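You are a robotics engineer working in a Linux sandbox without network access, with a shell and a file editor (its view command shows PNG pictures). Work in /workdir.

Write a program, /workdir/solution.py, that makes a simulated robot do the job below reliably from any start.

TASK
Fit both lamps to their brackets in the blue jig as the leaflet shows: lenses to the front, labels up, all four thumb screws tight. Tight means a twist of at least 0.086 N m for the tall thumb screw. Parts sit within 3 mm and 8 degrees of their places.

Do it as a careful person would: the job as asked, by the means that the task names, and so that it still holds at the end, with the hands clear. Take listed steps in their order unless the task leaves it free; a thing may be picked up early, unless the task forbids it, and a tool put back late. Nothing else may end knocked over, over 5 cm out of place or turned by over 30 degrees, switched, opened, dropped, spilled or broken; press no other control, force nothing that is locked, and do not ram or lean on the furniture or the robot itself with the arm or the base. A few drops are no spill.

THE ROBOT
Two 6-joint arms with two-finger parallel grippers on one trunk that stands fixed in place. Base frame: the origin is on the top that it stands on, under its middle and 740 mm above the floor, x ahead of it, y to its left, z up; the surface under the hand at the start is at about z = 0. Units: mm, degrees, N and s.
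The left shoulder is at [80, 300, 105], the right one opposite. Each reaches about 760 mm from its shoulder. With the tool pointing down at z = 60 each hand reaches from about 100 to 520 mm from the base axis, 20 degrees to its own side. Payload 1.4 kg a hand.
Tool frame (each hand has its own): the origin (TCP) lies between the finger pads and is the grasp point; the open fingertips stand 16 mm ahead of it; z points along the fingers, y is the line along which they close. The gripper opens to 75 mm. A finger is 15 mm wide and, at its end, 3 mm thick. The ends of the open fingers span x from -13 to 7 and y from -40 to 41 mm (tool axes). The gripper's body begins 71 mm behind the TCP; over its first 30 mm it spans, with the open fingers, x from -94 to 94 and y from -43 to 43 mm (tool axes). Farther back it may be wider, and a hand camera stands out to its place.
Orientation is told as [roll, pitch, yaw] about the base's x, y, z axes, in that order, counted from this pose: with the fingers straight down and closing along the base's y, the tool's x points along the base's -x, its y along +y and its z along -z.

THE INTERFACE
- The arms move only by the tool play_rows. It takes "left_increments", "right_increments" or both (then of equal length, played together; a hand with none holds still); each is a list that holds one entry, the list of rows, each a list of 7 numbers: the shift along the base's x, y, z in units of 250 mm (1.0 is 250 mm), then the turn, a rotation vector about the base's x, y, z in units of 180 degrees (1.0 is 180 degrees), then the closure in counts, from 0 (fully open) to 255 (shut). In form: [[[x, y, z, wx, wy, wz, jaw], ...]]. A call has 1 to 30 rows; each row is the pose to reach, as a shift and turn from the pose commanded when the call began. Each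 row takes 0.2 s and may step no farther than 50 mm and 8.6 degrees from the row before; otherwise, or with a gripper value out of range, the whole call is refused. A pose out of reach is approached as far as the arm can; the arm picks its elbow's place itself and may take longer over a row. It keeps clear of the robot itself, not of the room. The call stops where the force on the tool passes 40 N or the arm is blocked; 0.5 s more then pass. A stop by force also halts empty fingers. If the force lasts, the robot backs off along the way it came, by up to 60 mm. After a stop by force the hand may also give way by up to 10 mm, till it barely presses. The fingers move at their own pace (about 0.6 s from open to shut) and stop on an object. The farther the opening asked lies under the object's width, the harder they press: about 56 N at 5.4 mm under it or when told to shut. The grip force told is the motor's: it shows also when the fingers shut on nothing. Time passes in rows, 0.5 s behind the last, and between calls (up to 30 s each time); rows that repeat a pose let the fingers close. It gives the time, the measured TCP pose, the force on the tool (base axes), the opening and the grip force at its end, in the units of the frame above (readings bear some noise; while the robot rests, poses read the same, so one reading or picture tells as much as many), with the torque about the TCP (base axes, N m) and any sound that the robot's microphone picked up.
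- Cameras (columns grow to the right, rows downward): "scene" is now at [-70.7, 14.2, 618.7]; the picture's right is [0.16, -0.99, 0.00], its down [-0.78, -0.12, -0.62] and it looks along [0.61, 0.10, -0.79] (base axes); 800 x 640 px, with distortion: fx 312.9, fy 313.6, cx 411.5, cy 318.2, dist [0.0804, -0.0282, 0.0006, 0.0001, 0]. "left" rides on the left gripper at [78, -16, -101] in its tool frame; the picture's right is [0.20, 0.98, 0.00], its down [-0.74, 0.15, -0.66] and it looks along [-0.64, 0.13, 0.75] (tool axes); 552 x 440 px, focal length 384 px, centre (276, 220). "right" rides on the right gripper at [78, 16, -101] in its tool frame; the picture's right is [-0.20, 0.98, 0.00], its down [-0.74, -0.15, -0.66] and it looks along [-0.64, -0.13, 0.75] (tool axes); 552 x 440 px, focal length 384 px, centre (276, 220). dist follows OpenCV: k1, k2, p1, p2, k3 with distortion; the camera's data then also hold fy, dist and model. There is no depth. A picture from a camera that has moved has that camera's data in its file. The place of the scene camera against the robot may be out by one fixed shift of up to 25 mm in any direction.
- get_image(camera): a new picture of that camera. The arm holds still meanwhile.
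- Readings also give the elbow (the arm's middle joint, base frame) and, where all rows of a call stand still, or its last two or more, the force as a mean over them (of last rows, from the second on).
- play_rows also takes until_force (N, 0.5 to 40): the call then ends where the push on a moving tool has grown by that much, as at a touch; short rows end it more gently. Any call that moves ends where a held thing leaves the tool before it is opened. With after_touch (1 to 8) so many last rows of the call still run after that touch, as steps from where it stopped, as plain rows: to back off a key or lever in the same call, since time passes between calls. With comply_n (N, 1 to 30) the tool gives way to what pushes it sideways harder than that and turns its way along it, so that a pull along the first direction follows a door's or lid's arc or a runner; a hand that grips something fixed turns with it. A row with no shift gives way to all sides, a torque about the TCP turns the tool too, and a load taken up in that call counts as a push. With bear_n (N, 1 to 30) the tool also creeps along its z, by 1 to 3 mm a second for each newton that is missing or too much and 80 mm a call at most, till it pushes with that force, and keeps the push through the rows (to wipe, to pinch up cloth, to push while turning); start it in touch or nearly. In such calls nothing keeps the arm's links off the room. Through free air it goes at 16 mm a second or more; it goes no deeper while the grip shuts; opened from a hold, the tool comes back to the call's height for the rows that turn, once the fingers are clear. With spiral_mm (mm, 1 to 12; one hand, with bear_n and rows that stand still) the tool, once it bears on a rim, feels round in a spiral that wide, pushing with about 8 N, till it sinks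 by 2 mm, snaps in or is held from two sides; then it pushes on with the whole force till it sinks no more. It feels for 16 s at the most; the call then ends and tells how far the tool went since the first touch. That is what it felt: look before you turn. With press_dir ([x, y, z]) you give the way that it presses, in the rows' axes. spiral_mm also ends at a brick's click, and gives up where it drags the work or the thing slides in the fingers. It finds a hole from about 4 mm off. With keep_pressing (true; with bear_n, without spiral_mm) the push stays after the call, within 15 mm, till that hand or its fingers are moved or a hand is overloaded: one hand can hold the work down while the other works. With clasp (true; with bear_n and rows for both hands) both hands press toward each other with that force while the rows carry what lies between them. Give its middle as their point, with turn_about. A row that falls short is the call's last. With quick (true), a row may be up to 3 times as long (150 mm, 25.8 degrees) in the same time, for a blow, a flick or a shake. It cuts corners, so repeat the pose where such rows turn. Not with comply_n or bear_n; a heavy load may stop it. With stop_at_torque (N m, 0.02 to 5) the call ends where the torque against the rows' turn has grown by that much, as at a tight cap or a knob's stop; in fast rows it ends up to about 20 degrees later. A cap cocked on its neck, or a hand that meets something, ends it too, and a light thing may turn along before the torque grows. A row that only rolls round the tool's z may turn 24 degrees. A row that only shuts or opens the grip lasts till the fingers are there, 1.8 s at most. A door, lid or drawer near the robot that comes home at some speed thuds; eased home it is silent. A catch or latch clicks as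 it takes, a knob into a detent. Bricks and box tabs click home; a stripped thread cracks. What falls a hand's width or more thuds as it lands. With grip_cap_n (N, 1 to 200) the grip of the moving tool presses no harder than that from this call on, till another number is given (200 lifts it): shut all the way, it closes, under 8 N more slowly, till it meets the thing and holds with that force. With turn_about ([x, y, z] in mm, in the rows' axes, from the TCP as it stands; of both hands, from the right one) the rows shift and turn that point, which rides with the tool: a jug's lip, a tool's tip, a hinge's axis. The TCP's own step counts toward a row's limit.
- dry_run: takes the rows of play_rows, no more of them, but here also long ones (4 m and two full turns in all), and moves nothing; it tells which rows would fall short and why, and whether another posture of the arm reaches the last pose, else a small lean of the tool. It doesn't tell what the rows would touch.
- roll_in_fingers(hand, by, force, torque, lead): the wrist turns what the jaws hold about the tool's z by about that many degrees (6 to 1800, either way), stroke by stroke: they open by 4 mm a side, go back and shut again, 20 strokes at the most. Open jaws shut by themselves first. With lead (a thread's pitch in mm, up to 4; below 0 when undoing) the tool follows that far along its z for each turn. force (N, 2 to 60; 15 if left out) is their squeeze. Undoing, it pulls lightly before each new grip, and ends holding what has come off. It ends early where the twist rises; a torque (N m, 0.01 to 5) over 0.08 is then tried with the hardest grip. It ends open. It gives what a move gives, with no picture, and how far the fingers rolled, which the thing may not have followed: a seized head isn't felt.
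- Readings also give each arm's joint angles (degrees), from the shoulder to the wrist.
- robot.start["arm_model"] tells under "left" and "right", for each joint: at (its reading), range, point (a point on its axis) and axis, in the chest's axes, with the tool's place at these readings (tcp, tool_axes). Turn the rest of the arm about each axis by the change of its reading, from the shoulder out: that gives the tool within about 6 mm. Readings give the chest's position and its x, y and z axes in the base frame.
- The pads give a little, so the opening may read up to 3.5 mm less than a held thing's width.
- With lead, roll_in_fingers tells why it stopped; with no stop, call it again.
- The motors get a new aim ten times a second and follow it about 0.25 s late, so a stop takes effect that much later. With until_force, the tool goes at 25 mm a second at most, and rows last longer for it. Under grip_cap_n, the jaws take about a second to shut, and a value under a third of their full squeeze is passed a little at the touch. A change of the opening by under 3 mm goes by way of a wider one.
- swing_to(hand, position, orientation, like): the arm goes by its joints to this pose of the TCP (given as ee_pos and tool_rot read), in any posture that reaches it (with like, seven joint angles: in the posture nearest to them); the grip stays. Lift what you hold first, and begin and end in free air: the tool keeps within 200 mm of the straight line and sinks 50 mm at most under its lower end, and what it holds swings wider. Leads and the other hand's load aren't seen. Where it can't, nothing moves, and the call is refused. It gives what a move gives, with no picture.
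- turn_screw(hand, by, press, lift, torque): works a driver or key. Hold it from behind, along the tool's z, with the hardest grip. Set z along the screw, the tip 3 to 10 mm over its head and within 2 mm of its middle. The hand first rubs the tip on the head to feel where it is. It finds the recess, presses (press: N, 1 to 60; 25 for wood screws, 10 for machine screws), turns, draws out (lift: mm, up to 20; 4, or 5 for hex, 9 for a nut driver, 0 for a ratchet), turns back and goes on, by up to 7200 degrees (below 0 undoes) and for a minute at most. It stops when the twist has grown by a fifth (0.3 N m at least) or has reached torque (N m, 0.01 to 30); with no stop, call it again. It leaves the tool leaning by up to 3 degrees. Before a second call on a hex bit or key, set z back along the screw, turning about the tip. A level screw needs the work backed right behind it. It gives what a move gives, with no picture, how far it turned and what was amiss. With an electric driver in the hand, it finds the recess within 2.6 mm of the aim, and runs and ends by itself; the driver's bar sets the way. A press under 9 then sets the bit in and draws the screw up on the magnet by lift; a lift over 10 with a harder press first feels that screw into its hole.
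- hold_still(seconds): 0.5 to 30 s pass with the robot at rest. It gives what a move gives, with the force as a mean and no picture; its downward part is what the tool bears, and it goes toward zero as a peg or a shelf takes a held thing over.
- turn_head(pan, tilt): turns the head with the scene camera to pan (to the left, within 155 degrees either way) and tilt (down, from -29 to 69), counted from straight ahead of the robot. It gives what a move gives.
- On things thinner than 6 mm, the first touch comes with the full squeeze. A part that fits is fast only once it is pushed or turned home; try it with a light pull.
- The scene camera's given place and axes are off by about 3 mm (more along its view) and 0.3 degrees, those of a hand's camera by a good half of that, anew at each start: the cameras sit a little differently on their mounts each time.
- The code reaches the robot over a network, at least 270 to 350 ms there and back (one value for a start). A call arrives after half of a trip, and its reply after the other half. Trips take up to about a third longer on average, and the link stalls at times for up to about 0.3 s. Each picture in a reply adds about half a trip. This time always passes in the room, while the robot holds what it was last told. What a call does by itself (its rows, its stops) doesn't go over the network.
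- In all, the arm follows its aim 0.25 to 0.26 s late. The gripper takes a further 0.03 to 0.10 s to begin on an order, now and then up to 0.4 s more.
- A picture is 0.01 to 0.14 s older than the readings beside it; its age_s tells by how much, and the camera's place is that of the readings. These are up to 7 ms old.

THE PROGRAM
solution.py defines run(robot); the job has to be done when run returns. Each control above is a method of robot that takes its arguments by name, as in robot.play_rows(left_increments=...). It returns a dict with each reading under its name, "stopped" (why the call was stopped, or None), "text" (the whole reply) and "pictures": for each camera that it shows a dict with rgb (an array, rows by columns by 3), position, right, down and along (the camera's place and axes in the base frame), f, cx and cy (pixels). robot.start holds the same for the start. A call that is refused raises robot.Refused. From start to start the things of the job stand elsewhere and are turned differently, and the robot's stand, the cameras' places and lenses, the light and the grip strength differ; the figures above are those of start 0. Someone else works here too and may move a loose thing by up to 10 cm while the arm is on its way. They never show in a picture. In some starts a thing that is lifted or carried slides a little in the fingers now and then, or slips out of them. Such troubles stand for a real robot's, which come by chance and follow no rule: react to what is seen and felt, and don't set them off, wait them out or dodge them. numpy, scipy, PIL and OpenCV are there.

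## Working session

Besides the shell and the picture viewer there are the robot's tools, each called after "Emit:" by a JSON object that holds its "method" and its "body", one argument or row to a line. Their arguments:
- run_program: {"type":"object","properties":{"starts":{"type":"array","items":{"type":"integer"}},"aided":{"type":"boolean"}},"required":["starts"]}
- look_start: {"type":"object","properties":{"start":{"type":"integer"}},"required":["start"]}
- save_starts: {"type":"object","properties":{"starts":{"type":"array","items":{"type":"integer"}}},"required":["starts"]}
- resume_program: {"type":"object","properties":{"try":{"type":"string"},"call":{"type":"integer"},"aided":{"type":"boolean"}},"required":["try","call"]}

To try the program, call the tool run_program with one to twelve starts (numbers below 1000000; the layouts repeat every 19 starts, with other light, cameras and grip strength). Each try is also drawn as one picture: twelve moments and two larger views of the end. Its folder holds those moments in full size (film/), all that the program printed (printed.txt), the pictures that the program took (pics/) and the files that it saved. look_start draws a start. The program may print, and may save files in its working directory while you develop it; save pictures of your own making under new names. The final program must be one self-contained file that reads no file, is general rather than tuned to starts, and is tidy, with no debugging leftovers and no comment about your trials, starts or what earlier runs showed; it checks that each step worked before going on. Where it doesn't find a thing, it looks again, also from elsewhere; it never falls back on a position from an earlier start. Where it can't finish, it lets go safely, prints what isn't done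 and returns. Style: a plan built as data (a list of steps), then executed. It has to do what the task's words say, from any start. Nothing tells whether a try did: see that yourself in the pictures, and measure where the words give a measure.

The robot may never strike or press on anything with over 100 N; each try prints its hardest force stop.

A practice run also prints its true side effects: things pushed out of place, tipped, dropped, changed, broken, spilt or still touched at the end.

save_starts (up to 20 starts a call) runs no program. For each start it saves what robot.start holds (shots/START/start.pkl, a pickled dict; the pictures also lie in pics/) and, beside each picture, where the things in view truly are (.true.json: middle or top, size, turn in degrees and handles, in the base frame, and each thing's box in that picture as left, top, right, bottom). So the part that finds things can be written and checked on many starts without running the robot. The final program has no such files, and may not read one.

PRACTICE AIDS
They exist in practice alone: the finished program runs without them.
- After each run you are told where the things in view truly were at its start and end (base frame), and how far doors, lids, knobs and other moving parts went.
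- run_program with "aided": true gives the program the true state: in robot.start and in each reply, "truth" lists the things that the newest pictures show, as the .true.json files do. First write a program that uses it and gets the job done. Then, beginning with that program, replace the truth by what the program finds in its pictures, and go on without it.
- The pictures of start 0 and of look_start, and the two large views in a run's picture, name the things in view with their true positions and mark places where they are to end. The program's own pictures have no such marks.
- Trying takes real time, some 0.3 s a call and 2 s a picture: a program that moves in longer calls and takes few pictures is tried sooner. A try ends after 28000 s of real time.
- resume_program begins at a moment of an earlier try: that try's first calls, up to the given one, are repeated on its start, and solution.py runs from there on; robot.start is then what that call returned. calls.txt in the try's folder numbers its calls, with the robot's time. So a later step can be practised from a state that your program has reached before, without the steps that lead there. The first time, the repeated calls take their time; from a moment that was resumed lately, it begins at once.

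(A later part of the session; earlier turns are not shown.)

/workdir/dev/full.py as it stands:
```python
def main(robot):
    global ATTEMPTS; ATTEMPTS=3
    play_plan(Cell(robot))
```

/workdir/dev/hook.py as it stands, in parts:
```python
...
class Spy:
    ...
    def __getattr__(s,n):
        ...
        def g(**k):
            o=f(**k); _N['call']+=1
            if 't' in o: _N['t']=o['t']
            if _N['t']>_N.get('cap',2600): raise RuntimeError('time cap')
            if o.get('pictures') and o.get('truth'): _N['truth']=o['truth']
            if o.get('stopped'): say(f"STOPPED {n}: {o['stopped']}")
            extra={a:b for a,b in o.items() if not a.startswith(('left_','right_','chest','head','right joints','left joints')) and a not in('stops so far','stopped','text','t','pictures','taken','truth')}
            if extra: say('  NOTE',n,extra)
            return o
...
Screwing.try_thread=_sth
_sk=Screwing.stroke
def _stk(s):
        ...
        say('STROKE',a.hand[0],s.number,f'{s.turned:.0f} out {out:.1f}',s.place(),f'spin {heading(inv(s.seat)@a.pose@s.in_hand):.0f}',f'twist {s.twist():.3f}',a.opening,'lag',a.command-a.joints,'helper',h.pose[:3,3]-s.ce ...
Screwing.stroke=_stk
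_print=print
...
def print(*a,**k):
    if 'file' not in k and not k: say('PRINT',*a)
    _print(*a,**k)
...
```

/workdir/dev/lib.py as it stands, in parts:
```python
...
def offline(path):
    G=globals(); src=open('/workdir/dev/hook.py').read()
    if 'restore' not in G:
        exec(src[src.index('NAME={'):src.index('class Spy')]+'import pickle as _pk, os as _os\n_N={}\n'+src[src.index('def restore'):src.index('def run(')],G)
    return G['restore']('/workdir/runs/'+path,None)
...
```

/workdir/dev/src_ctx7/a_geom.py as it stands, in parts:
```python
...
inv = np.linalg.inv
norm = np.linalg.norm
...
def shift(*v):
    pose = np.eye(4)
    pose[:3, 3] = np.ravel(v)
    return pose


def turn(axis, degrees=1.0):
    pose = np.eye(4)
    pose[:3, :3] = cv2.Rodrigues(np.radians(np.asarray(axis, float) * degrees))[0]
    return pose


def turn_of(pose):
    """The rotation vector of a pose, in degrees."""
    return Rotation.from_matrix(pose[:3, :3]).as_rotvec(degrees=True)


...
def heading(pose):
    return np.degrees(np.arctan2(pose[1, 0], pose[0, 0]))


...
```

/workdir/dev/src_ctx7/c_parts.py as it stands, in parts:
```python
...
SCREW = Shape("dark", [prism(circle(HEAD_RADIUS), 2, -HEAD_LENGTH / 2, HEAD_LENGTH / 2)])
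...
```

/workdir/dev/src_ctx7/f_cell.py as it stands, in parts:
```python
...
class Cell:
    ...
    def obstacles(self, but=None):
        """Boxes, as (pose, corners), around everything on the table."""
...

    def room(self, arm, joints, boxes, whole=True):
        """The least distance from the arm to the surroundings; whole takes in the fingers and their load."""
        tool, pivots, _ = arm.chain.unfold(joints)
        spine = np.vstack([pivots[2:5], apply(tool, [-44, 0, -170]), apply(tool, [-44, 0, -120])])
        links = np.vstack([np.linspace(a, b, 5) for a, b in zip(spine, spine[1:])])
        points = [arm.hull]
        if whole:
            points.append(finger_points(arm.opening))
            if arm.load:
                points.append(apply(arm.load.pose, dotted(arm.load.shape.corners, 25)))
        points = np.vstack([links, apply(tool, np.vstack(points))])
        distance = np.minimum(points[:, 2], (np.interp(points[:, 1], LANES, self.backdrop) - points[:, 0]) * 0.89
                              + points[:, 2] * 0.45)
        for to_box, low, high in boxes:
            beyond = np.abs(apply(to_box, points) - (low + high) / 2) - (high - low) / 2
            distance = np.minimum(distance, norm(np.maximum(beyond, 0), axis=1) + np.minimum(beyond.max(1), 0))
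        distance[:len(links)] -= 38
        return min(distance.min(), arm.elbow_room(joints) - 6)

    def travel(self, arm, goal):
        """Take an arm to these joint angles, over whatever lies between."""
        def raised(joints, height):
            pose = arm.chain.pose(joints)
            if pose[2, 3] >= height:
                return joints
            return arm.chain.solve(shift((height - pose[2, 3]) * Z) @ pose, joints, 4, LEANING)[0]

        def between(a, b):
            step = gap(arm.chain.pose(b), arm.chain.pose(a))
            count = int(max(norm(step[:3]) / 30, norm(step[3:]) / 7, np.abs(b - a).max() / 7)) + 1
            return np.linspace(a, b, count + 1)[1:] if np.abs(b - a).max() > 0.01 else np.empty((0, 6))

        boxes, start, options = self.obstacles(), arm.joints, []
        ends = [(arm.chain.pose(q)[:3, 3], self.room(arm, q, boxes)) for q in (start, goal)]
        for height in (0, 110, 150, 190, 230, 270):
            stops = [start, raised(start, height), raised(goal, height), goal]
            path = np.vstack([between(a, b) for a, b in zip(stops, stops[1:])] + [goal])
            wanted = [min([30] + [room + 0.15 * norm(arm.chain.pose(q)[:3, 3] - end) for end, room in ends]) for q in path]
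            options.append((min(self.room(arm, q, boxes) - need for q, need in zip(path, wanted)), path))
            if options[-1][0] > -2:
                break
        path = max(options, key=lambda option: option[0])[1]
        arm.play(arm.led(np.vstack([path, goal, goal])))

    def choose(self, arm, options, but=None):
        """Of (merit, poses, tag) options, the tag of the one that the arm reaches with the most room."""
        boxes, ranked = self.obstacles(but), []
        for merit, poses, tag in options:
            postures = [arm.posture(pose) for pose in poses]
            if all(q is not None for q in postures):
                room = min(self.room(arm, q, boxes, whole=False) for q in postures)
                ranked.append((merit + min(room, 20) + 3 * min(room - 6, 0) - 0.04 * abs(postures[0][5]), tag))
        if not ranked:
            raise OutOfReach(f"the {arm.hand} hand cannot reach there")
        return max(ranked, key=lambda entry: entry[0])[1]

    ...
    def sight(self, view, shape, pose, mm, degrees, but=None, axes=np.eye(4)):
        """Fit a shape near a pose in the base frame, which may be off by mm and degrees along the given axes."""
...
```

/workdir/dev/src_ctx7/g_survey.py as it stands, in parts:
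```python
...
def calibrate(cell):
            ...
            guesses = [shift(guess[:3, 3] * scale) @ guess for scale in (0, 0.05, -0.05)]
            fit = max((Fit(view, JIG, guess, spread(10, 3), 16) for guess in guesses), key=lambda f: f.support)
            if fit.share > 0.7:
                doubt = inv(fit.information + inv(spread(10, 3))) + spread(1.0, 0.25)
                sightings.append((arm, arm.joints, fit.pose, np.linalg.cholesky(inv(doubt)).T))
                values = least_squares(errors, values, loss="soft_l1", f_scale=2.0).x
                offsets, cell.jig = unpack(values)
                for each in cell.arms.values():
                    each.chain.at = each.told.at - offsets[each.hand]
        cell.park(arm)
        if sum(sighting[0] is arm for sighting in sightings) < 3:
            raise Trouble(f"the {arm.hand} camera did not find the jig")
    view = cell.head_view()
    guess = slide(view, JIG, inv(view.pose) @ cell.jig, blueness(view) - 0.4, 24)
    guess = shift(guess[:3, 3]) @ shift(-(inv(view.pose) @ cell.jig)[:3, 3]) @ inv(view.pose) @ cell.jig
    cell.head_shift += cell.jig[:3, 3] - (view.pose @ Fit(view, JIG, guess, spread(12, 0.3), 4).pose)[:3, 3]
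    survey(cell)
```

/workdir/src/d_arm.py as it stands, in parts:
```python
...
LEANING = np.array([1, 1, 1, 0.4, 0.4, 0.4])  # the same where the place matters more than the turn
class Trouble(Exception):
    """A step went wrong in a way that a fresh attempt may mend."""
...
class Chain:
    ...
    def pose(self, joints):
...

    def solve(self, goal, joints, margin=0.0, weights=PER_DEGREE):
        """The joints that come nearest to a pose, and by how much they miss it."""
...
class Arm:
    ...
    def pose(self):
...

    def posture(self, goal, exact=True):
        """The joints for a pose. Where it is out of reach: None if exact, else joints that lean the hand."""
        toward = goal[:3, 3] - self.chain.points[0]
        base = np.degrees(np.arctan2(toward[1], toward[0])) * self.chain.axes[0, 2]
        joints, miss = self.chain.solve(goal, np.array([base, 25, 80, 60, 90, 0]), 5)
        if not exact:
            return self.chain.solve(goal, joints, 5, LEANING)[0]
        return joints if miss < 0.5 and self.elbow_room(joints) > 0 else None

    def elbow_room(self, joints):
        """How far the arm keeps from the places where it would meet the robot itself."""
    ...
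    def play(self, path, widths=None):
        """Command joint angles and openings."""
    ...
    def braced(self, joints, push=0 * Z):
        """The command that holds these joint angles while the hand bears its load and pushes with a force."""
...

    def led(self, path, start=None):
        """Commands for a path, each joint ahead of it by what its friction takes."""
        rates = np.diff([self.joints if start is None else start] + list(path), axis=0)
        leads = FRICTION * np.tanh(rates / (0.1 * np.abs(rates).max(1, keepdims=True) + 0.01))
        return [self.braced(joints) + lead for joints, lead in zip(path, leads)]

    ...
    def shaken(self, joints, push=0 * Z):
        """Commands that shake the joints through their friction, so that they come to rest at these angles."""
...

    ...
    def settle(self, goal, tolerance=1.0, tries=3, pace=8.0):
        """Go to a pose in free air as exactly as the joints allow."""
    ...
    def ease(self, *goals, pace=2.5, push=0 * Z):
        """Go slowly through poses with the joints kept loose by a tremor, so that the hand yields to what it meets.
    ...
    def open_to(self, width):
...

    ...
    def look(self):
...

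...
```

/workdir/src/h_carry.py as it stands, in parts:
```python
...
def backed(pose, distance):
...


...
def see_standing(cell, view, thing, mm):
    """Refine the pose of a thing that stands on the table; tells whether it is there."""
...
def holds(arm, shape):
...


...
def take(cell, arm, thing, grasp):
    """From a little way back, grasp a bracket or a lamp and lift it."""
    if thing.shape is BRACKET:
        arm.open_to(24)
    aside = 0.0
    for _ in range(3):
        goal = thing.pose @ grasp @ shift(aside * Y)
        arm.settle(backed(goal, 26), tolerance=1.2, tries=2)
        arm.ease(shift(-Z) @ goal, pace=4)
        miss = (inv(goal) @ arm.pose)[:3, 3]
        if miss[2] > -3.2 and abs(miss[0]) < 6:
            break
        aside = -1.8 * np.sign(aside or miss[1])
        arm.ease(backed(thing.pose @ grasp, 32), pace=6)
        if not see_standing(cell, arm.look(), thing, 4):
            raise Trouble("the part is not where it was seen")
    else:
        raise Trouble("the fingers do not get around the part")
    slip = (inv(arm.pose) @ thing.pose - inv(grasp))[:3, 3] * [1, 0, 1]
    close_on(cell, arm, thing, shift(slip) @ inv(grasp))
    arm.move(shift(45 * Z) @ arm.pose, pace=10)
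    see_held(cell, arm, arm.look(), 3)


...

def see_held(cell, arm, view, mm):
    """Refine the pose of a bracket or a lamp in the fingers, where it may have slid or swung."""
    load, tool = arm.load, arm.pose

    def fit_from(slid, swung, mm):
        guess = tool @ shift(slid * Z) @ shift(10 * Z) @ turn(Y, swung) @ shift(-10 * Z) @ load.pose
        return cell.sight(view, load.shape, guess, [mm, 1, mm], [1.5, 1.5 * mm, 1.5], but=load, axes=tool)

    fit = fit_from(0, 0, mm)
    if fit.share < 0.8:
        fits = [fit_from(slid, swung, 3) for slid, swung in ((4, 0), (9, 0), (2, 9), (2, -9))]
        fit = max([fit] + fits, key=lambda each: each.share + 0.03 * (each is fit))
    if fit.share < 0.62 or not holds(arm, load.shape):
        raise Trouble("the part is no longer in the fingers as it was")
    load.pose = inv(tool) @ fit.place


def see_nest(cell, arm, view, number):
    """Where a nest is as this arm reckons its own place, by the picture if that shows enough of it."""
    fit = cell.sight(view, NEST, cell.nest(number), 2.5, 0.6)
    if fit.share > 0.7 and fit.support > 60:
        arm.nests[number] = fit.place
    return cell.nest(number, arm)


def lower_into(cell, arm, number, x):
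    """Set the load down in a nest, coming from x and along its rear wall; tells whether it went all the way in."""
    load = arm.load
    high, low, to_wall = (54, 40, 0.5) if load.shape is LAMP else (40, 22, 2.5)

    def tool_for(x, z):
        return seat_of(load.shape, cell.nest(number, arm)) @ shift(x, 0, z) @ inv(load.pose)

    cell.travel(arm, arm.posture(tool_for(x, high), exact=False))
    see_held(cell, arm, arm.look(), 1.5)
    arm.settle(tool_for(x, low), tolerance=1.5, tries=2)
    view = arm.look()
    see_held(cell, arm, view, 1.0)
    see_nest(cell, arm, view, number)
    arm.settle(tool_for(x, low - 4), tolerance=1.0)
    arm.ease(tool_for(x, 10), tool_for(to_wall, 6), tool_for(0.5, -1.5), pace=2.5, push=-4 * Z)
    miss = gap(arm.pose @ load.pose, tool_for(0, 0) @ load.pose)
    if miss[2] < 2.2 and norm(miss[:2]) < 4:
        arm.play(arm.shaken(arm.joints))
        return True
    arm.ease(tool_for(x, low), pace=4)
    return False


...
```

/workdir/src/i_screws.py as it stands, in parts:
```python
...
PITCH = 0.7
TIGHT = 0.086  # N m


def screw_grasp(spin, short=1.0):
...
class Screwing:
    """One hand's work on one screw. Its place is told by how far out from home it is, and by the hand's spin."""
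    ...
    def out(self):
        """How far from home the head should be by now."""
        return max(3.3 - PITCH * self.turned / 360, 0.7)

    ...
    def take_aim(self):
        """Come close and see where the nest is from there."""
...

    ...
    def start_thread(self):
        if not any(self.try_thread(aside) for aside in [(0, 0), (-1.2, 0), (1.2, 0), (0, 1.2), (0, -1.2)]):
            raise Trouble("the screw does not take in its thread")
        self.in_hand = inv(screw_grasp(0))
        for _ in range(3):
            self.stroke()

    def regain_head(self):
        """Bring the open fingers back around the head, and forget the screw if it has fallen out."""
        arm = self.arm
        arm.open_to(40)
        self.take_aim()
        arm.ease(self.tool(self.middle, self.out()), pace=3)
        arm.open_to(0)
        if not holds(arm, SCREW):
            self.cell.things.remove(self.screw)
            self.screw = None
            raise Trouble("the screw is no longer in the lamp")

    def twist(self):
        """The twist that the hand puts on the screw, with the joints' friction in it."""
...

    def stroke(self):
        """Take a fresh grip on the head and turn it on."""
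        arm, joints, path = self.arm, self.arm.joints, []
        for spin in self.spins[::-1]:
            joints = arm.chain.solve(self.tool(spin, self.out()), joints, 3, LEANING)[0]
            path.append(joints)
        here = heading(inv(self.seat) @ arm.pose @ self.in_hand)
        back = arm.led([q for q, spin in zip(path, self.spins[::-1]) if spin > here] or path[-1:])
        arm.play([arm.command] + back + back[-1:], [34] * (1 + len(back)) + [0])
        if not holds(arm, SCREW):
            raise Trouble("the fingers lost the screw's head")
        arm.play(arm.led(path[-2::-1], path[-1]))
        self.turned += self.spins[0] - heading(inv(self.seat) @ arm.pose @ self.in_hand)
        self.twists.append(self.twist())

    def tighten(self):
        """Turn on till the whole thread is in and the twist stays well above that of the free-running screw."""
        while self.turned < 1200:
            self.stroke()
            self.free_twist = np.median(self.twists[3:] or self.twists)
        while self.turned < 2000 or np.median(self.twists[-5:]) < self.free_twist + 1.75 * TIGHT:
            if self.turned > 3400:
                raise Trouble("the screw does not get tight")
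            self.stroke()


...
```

```bash
cd /workdir; cp -r src dev/src_ctx8; python - <<'E'
from dev.ed import *
# F6a
sub('src/g_survey.py',"""                    each.chain.at = each.told.at - offsets[each.hand]
""","""                    each.correct(offsets[each.hand])
""")
sub('src/d_arm.py',"""    def posture(self, goal, exact=True):""","""    def correct(self, offsets):
        \"\"\"Allow for joints that truly stand by so much beyond their readings.\"\"\"
        told, chain = self.told, self.chain
        chain.at, chain.low, chain.high = told.at - offsets, told.low - offsets.clip(max=0), told.high - offsets.clip(min=0)

    def posture(self, goal, exact=True):""")
sub('src/d_arm.py',"(0.1 * np.abs(rates).max(1, keepdims=True) + 0.01)","(0.04 * np.abs(rates).max(1, keepdims=True) + 0.02)")
# F4
sub('src/f_cell.py','''    def room(self, arm, joints, boxes, whole=True):
        """The least distance from the arm to the surroundings; whole takes in the fingers and their load."""''',
'''    def rooms(self, arm, joints, boxes, whole=True):
        """The arm's distances from the surroundings and from the robot; whole takes in the fingers and their load."""''')
sub('src/f_cell.py','''        return min(distance.min(), arm.elbow_room(joints) - 6)
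''','''        return np.array([distance.min(), arm.elbow_room(joints) - 6])

    def room(self, arm, joints, boxes, whole=True):
        return self.rooms(arm, joints, boxes, whole).min()
''')
between('src/f_cell.py',"        boxes, start, options = self.obstacles(), arm.joints, []","    def choose(",'''        def routes():
            for height in (0, 110, 150, 190, 230, 270):
                yield [start, raised(start, height), raised(goal, height), goal]
            for change, height in zip(np.random.default_rng(0).normal(0, 16, (36, 6)), (0, 110, 170) * 12):
                a, b = raised(start, height), raised(goal, height)
                yield [start, a, np.clip((a + b) / 2 + change, arm.chain.low + 4, arm.chain.high - 4), b, goal]

        def spare(joints):
            """The room beyond what is wanted, which is less near an end that has little."""
            place = arm.chain.pose(joints)[:3, 3]
            wanted = np.min([[30, 12]] + [rooms + 0.15 * norm(place - end) for end, rooms in ends], axis=0)
            return (self.rooms(arm, joints, boxes) - wanted).min()

        boxes, start, options = self.obstacles(), arm.joints, []
        ends = [(arm.chain.pose(q)[:3, 3], self.rooms(arm, q, boxes)) for q in (start, goal)]
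        for stops in routes():
            path = np.vstack([between(a, b) for a, b in zip(stops, stops[1:])] + [goal])
            options.append((min(spare(joints) for joints in path), path))
            if options[-1][0] > -2 - 0.1 * len(options):
                break
        path = max(options, key=lambda option: option[0])[1]
        arm.play(arm.led(np.vstack([path, goal, goal])))

''')
# F6b
sub('src/f_cell.py',"""                ranked.append((merit + min(room, 20) + 3 * min(room - 6, 0) - 0.04 * abs(postures[0][5]), tag))
""","""                strain = 0.04 * abs(postures[0][5]) + 0.4 * max(40 - min(q[2] for q in postures), 0)
                ranked.append((merit + min(room, 20) + 3 * min(room - 6, 0) - strain, tag))
""")
# F2
between('src/h_carry.py',"    aside = 0.0\n","    slip = (inv(arm.pose)",'''    aside = 0.0
    for last in (False, False, False, True):
        goal = thing.pose @ grasp @ shift(aside * Y)
        arm.settle(backed(goal, 26), tolerance=1.2, tries=2)
        arm.ease(shift(-Z) @ goal, pace=4)
        if arm.pose[2, 3] - goal[2, 3] > 1.8:
            arm.ease(shift(-2 * Z) @ goal, pace=1)
        if arm.pose[2, 3] - goal[2, 3] < (5 if last else 1.8):
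            break
        aside = -1.8 * np.sign(aside or (inv(goal) @ arm.pose)[1, 3])
        arm.ease(backed(thing.pose @ grasp, 32), pace=6)
        if not see_standing(cell, arm.look(), thing, 4):
            raise Trouble("the part is not where it was seen")
    else:
        raise Trouble("the fingers do not get around the part")
''')
sub('src/h_carry.py',"    see_held(cell, arm, arm.look(), 3)","    see_held(cell, arm, arm.look(), fresh=True)")
# F3
between('src/h_carry.py',"def see_held(","def see_nest(",'''def see_held(cell, arm, view, fresh=False):
    """Refine the pose of a bracket or a lamp in the fingers, where it may have slid or swung."""
    load, tool = arm.load, arm.pose
    mm, degrees = ([3, 2, 3], [4, 4.5, 2.5]) if fresh else ([1.5, 0.15, 1.5], [0.3, 2.2, 0.3])

    def fit_from(slid, swung):
        guess = tool @ shift(slid * Z) @ shift(10 * Z) @ turn(Y, swung) @ shift(-10 * Z) @ load.pose
        return cell.sight(view, load.shape, guess, mm, degrees, but=load, axes=tool)

    fit = fit_from(0, 0)
    if fit.share < 0.78:
        fits = [fit_from(slid, swung) for slid, swung in product((0, 4, 9), (0, 7, -7)) if slid or swung]
        fit = max([fit] + fits, key=lambda each: each.share + 0.07 * (each is fit))
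    if fit.share < 0.55 or not holds(arm, load.shape):
        raise Trouble("the part is no longer in the fingers as it was")
    load.pose = inv(tool) @ fit.place


''')
sub('src/h_carry.py',"see_held(cell, arm, arm.look(), 1.5)","see_held(cell, arm, arm.look())")
sub('src/h_carry.py',"see_held(cell, arm, view, 1.0)","see_held(cell, arm, view)")
# F5
sub('src/i_screws.py',"[(0, 0), (-1.2, 0), (1.2, 0), (0, 1.2), (0, -1.2)]","FEELERS")
sub('src/i_screws.py',"TIGHT = 0.086  # N m\n","TIGHT = 0.086  # N m\nFEELERS = [(0.5, 0), (1.7, 0), (-0.9, 0), (0.5, 1.4), (0.5, -1.4), (2.4, 1.2), (2.4, -1.2)]  # aims around a hole\n")
# F1
sub('src/i_screws.py',"return max(3.3 - PITCH * self.turned / 360, 0.7)","return max(2.5 - PITCH * self.turned / 360, 0.1)")
sub('src/i_screws.py',"""        arm.open_to(40)
        self.take_aim()
        arm.ease(self.tool(self.middle, self.out()), pace=3)
""","""        arm.play([arm.braced(arm.joints)] * 2, [arm.width, 40])
        self.take_aim()
        arm.settle(self.tool(self.middle, self.out()), tolerance=1.5, pace=4)
""")
between('src/i_screws.py',"    def stroke(self):","    def tighten(",'''    def turn_once(self):
        """Take a fresh grip on the head and turn it on."""
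        arm, joints, path = self.arm, self.arm.joints, []
        for spin in self.spins[::-1]:
            joints = arm.chain.solve(self.tool(spin, self.out()), joints, 3, LEANING)[0]
            path.append(joints)
        here = heading(inv(self.seat) @ arm.pose @ self.in_hand)
        back = arm.led([q for q, spin in zip(path, self.spins[::-1]) if spin > here] or path[-1:])
        commands = [arm.braced(arm.joints)] * 2 + back[:-1] + [arm.braced(path[-1])] + arm.shaken(path[-1])[2:]
        arm.play(commands, [arm.width] + [36] * (len(commands) - 1))
        if norm((arm.pose - arm.chain.pose(path[-1]))[:3, 3]) > 2.5:
            arm.settle(arm.chain.pose(path[-1]), tolerance=2.5, tries=2)
        arm.play([arm.command] + arm.led(path[-2::-1], path[-1]), [0] * len(path))
        if not holds(arm, SCREW):
            raise Trouble("the fingers lost the screw's head")
        self.turned += self.spins[0] - heading(inv(self.seat) @ arm.pose @ self.in_hand)
        self.twists.append(self.twist())

    def stroke(self):
        for _ in range(3):
            with suppress(Trouble):
                return self.turn_once()
            self.regain_head()
        raise Trouble("the fingers keep losing the screw's head")

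''')
sub('dev/hook.py',"_sk=Screwing.stroke","_sk=Screwing.turn_once")
sub('dev/hook.py',"Screwing.stroke=_stk","Screwing.turn_once=_stk")
sub('dev/hook.py',"_N.get('cap',2600)","_N.get('cap',3400)")
E
grep -n "ease left\|ease right" runs/032_start5[2-9]/log.txt | head -0; cat dev/s_take.py; cd dev; python s_take.py 032 | head -40; timeout 500 python mock.py "[0,4]"
```

```text
import glob,re,sys
for f in sorted(glob.glob('/workdir/runs/03[12]_*/log.txt')):
    L=open(f).read().split('\n'); step=''
    for i,l in enumerate(L):
        if '=====' in l: step=l
        if '> take' in l and 'lamp' in step:
            out=[]; last=None
            for m in L[i+1:i+45]:
                if 'settle' in m: last=m
                if ' ease ' in m and last: out.append(re.search(r'\[([^\]]*)\] bias',last).group(1).split()[:3]+['|']+re.search(r'left \[([^\]]*)\]',m).group(1).split()); last=None
                if 'TAKEN' in m or 'PRINT' in m: break
            at=[x for x in L[:i] if 'sight LAMP' in x][-1]
            print(f.split('/')[3],re.search(r'at \[([^\]]*)\]',at).group(1),' ;; '.join(' '.join(o) for o in out),m[m.index(']')+1:][:70])
031_start38 399.55 151.23  34.78 -0.68 0.24 -0.16 | -1.38 0.73 -0.67 0.12 -0.12 -0.01  TAKEN [-1.62 -0.17  0.55 -0.5  -0.41 -0.68] 71.2
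031_start38 394.04 268.48  33.52 -0.17 0.8 0.49 | 6.7 0.85 4.83 0.67 -1.53 0.11 ;; -0.39 -0.54 0.63 | 4.09 2.73 4.42 0.94 -1.06 0.08 ;; -0.74 -0.28 -0.38 | 0.69 -0.04 0.04 0.15 0.08 0.12  TAKEN [-0.01 -0.3  -0.88  0.4  -0.45  0.22] 71.2
031_start39 363.14 247.71  34.22 0.35 -0.31 0.51 | -0.54 0.93 -1.29 0.01 0.13 -0.02  TAKEN [-1.68 -0.3  -1.34  0.12 -0.45 -0.13] 71.3
031_start40 364.14 110.58  33.36 -1.37 0.01 -1.66 | -0.06 0.8 0.23 0.09 -0.15 0.15  TAKEN [-6.54 -0.49  2.65  0.48  7.86 -0.2 ] 67.8
031_start40 407.05 211.69  31.88 0.09 -0.06 0.93 | 1.1 -0.1 -0.63 0.19 0.02 0.06  TAKEN [-0.11 -0.41 -1.21  0.42 -0.33 -0.15] 71.4
031_start41 421.57 229.94  34.35 -0.3 0.8 0.11 | -0.07 0.52 0.55 -0. -0.16 0.02  TAKEN [-0.86 -0.25  0.63  0.04  0.13 -0.37] 71.0
031_start41 395.63 335.38  34.11 -0.82 0.25 -0.08 | -0.91 -0.3 -0.67 0.06 0.1 -0.17  TAKEN [-1.33 -0.28 -0.82  0.25 -0.27 -0.13] 71.0
031_start42 425.36 143.08  35.3  -0.03 -0.49 0.92 | -0.27 0.96 -0.6 0.24 0.1 0.06  TAKEN [-1.19 -0.46 -0.35 -0.06  0.19 -0.9 ] 71.0
031_start42 336.79 272.72  33.93 0.09 0.17 0.2 | -1.82 -0.55 -0.28 0. 0.27 -0.04  TAKEN [-2.62 -0.49 -0.84  0.36 -0.62 -0.09] 71.4
031_start43 432.19 198.82  34.25 0.88 0.1 -0.25 | 0.13 1. 0.55 0.08 -0.16 0.15  TAKEN [-0.96 -0.36  0.94  0.33  0.27 -0.01] 71.2
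031_start43 323.63 280.51  34.35 0.39 -0.12 0.55 | -0.65 -0.48 -0.12 -0.17 0.14 -0.07  TAKEN [-1.15 -0.24 -0.68  0.08 -0.53  0.23] 71.2
031_start44 397.08 150.05  34.18 -1.11 0.08 -0.17 | -1.78 -4.28 6.14 -1.94 0.15 -0.29 ;; 0.86 -0.93 1.36 | -1.27 0.17 -1.04 -0.18 -0.06 0.2  TAKEN [-2.55 -0.28 -0.71 -0.36 -0.28 -0.57] 71.5
031_start44 432.36 302.33  33.99 -0.66 -0.57 0.09 | 4.06 2.01 5.46 0.41 -1.08 -0.11 ;; -0.51 -0.43 -0.11 | 2.69 2.28 5.37 0.51 -1.06 0.14 ;; 0.42 0.68 0.06 | 3.91 2.22 5.46 0.62 -1.11 0.09  PRINT Could not put a lamp into the front bracket: the fingers do not
031_start44 430.55 302.38  34.16 0.47 -0.4 -0.21 | 1.41 0.41 1.46 0.04 -0.15 -0.08  TAKEN [ 1.36 -0.4   0.54  0.24 -0.06 -0.53] 71.2
031_start45 358.54 130.18  34.21 0.47 -1.04 0.2 | -0.41 0.95 1.4 -0.09 -0.35 -0.12  TAKEN [-0.21 -0.32  1.22  0.08  0.23 -0.5 ] 71.3
031_start45 352.32 228.52  33.79 -0.15 0.07 -0.64 | -0.82 -0.27 0.55 -0.06 -0.14 -0.27  TAKEN [-1.38 -0.17  0.26 -0.13 -0.04 -0.35] 71.3
031_start46 355.11 190.23  34.09 0.07 0.12 0.13 | -1.88 0.68 -1.35 0.18 0.17 -0.22  TAKEN [-3.34 -0.47  0.02  0.24 -0.29 -0.44] 71.1
031_start46 479.92 315.91  33.6  0.12 0.11 0.83 | -1.38 -0.29 -2.44 -0.09 0.48 -0.05 ;; -0.14 -0.64 0.35 | -2.1 -0.3 -3.4 0.09 0.66 -0.05 ;; 0.16 0.45 -0.29 | -0.88 -0.22 -2.25 -0.12 0.32 -0.04  TAKEN [-2.36 -0.3  -2.18  0.1  -0.57 -0.33] 71.4
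031_start48 402.59 172.52  33.15 0.32 -0.23 0.5 | -1.02 0.76 -1.9 0.16 0.44 -0.02  TAKEN [-2.91 -0.4  -1.2  -0.15 -0.62 -0.22] 71.3
031_start48 365.14 265.65  32.83 0.21 -0.3 0.92 | -0.47 0.23 -0.31 0.09 0.14 -0.06  TAKEN [-1.31 -0.54 -0.41  0.37 -0.38  0.05] 71.3
031_start51 427.08 304.21  38.03 1.58 0.08 2.3 | -1.51 -0.75 -3.86 0.15 0.5 -0.11 ;; 0.52 0.46 0.39 | -2.45 -0.27 -4.34 0.06 0.78 -0.27 ;; 0.52 -0.14 1.68 | -0.45 -0.17 -3.23 0.15 0.63 -0.13  PRINT Could not put a lamp into the rear bracket: the fingers do not 
031_start51 426.99 304.31  37.65 -0.13 -0.05 -0.05 | -2.36 -0.55 -3.84 0.14 0.55 -0.19 ;; 0.81 0.13 0.6 | -2.26 0.1 -2.26 0.08 0.61 -0.22 ;; 0.22 0.08 -0.02 | -2.04 -1.34 -4. 0.02 0.93 -0.24  PRINT Could not put a lamp into the rear bracket: the fingers do not 
031_start51 427.03 304.73  37.74 -0.48 -0.29 -0.04 | -1.42 0.26 -3.04 0.03 0.74 -0.04 ;; 0.25 -0.42 -0.72 | -2.41 -0.14 -2.65 -0.06 0.55 -0.14 ;; -0.1 0.84 0.5 | -3.07 -0.01 -4.29 0.12 0.87 -0.12  PRINT Could not put a lamp into the rear bracket: the fingers do not 
032_start52 354.88 286.61  34.19 0.15 0.14 0.31 | -1.04 0.54 -0.15 -0.07 -0.01 -0.29  TAKEN [-1.39 -0.36 -0.28  0.31 -0.3  -0.17] 71.2
032_start52 438.07 254.1   34.69 0.12 0.26 -1.11 | 0.31 0.07 1.61 -0. -0.26 -0.16  TAKEN [ 0.7  -0.37  1.42  0.32  0.23  0.17] 71.2
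032_start53 311.42 242.7   34.59 -0.91 0.04 0.71 | -0.45 0.4 0.15 0.1 -0.02 -0.12  TAKEN [-1.11 -0.25 -0.04 -0.13 -0.25 -0.17] 71.2
032_start53 374.95 372.86  34.49 -0.19 0.54 -0.07 | 5.57 3.48 5.16 0.89 -1.1 0.12  PRINT Could not put a lamp into the front bracket: the part is no lon
032_start54 369.69 183.97  33.82 0.36 -0.81 -0.61 | -0.37 1.36 0.77 0.01 -0.23 -0.05  TAKEN [-0.31 -0.34  0.82  0.16  0.01 -0.69] 71.3
032_start54 460.3  298.43  33.21 -0.16 0.59 0.31 | 1.01 0.31 5.87 -0.36 -0.44 0.12 ;; -0.82 0.11 -0.57 | 2.65 0.87 6.39 0.29 -0.85 -0.07 ;; -0.54 -0.08 -1.13 | 0.37 -1.02 6.26 -0.34 -0.59 -0.1  PRINT Could not put a lamp into the front bracket: the fingers do not
032_start54 458.39 298.89  33.47 0.13 0.39 -0.88 | 1.2 0.82 2.74 -0.1 -0.52 0.08  TAKEN [ 0.85 -0.36  2.25  0.36  0.3   0.05] 71.3
032_start55 407.9  287.41  34.49 0.01 -0.29 -0.34 | -0.96 0.18 -1.34 -0.05 0.31 -0.18  TAKEN [-1.17 -0.33 -2.22  0.32 -0.78 -0.24] 71.4
032_start55 393.83 414.78  35.12 -0.74 -0.17 0.38 | 2.66 3.55 4.39 1. -0.66 0.02  TAKEN [-0.21 -2.25  2.26  5.6   1.08 -0.31] 69.9
032_start58 351.25 134.73  34.25 -0.72 -0.42 -0.7 | -0.21 0.82 -0.34 -0. 0.18 0.03  TAKEN [-1.02 -0.33 -1.2   0.48 -0.64 -0.01] 71.4
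032_start58 362.42 247.85  34.08 -1.78 0.76 -0.29 | 0.91 0.59 -0.41 0.13 0.34 -0.05  TAKEN [-0.   -0.22 -1.94  0.33 -0.85  0.76] 71.4
032_start59 364.47 109.66  34.14 -0.15 -0.41 0.16 | 0.14 0.36 0.79 0.01 -0.18 0.09  TAKEN [-0.33 -0.35  1.16 -0.6   0.26 -0.95] 71.0
032_start59 407.63 211.38  31.94 -0.6 0.82 0.51 | 1.73 0.89 -0.63 0.2 0.12 0.13  TAKEN [-0.68 -0.41 -2.01  0.69 -0.53  0.66] 71.0
032_start60 420.75 231.01  34.14 0.68 -0.51 0.53 | 0.74 0.4 -0.4 0.06 -0.08 -0.23  TAKEN [-0.93 -0.23 -0.74 -0.12 -0.04 -0.47] 71.2
032_start60 394.52 334.76  34.09 0.11 0.21 0.74 | -0.49 0.67 -1.29 0.07 0.19 -0.1  TAKEN [-1.18 -0.21 -1.83  0.07 -0.41 -0.1 ] 71.4
032_start61 426.53 142.95  35.66 -0.95 0.22 0.38 | 1.69 -2.26 3.03 -0.85 -0.86 -0.08  TAKEN [ 0.11  1.34  1.38 -7.52  1.49 -0.07] 70.2
032_start61 337.61 272.67  34.33 1.4 0.28 0.87 | -2.35 -0.82 0.26 0.05 0.21 0.08  TAKEN [-2.89 -0.31 -0.07  0.17 -0.63  0.22] 71.4
0 calls 443 rows 5981 17s
4 calls 459 rows 6069 24s
```

```bash
cd /workdir; python - <<'E'
from dev.ed import *
between('src/h_carry.py',"    aside = 0.0\n","    slip = (inv(arm.pose)",'''    aside = 0.4 * arm.side
    for allowed in (1.8, 1.8, 1.8, 2.2, 2.6, 3.0):
        goal = thing.pose @ grasp @ shift(aside * Y)
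        arm.settle(backed(goal, 24), tolerance=1.0, tries=2)
        arm.ease(shift(-Z) @ goal, pace=4)
        if arm.pose[2, 3] - goal[2, 3] < allowed:
            break
        # A finger has landed on the part, and the hand has rolled away from it.
        aside -= 1.1 * np.sign(turn_of(inv(goal) @ arm.pose)[0])
        arm.ease(backed(thing.pose @ grasp, 32), pace=6)
        if not see_standing(cell, arm.look(), thing, 4):
            raise Trouble("the part is not where it was seen")
    else:
        raise Trouble("the fingers do not get around the part")
''')
E
cd dev; timeout 500 python mock.py "[1]"; cat mk.sh; ./mk.sh full.py; python - <<'E'
print([(s,s%19) for s in range(70,96)])
E
```

```text
1 calls 441 rows 6001 17s
#!/bin/bash
# usage: mk.sh experiment.py
cd /workdir; cat src/[a-z]_*.py dev/hook.py dev/$1 > solution.py; python -c "import ast;ast.parse(open('solution.py').read())" && wc -l solution.py
1743 solution.py
[(70, 13), (71, 14), (72, 15), (73, 16), (74, 17), (75, 18), (76, 0), (77, 1), (78, 2), (79, 3), (80, 4), (81, 5), (82, 6), (83, 7), (84, 8), (85, 9), (86, 10), (87, 11), (88, 12), (89, 13), (90, 14), (91, 15), (92, 16), (93, 17), (94, 18), (95, 0)]
```

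```bash
cd /workdir; for d in runs/032_*; do echo $d $(stat -c '%y' $d/solution.py | cut -c12-19) $(stat -c '%y' $d/ck/* | sort | head -1 | cut -c12-19) $(stat -c '%y' $d/log.txt | cut -c12-19) $(stat -c '%y' $d/film.png | cut -c12-19) $(tail -1 $d/calls.txt | cut -c1-40) $(ls $d/pics/*.png | wc -l); done; du -sh runs; df -h /workdir | tail -1
```

```text
runs/032_start52 19:15:47 19:16:22 19:42:16 00:00:00 414 1146.9 s swing_to 79
runs/032_start53 19:16:14 19:16:47 19:24:15 00:00:00 144 345.7 s get_image 47
runs/032_start54 19:16:16 19:16:50 19:56:11 00:00:00 618 1808.4 s play_rows 102
runs/032_start55 19:16:53 19:17:27 19:46:31 00:00:00 448 1329.5 s play_rows 83
runs/032_start57 19:15:46 19:16:22 19:31:35 00:00:00 191 511.4 s get_image 58
runs/032_start58 19:15:47 19:16:23 19:52:38 00:00:00 511 1478.7 s play_rows 92
runs/032_start59 19:15:47 19:16:23 19:59:29 00:00:00 611 1846.5 s swing_to 109
runs/032_start60 19:16:21 19:16:57 19:53:13 00:00:00 529 1568.7 s play_rows 97
runs/032_start61 19:16:51 19:17:22 19:39:15 00:00:00 343 966.1 s play_rows 77
runs/032_start63 19:16:50 19:17:24 19:52:13 00:00:00 489 1464.0 s play_rows 88
runs/032_start66 19:16:21 19:16:56 19:57:05 00:00:00 592 1751.6 s play_rows 109
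runs/032_start69 19:16:53 19:17:26 19:47:55 00:00:00 473 1366.6 s play_rows 87
1.8G	runs
/dev/vda        252G  3.2G   78G   4% /
```

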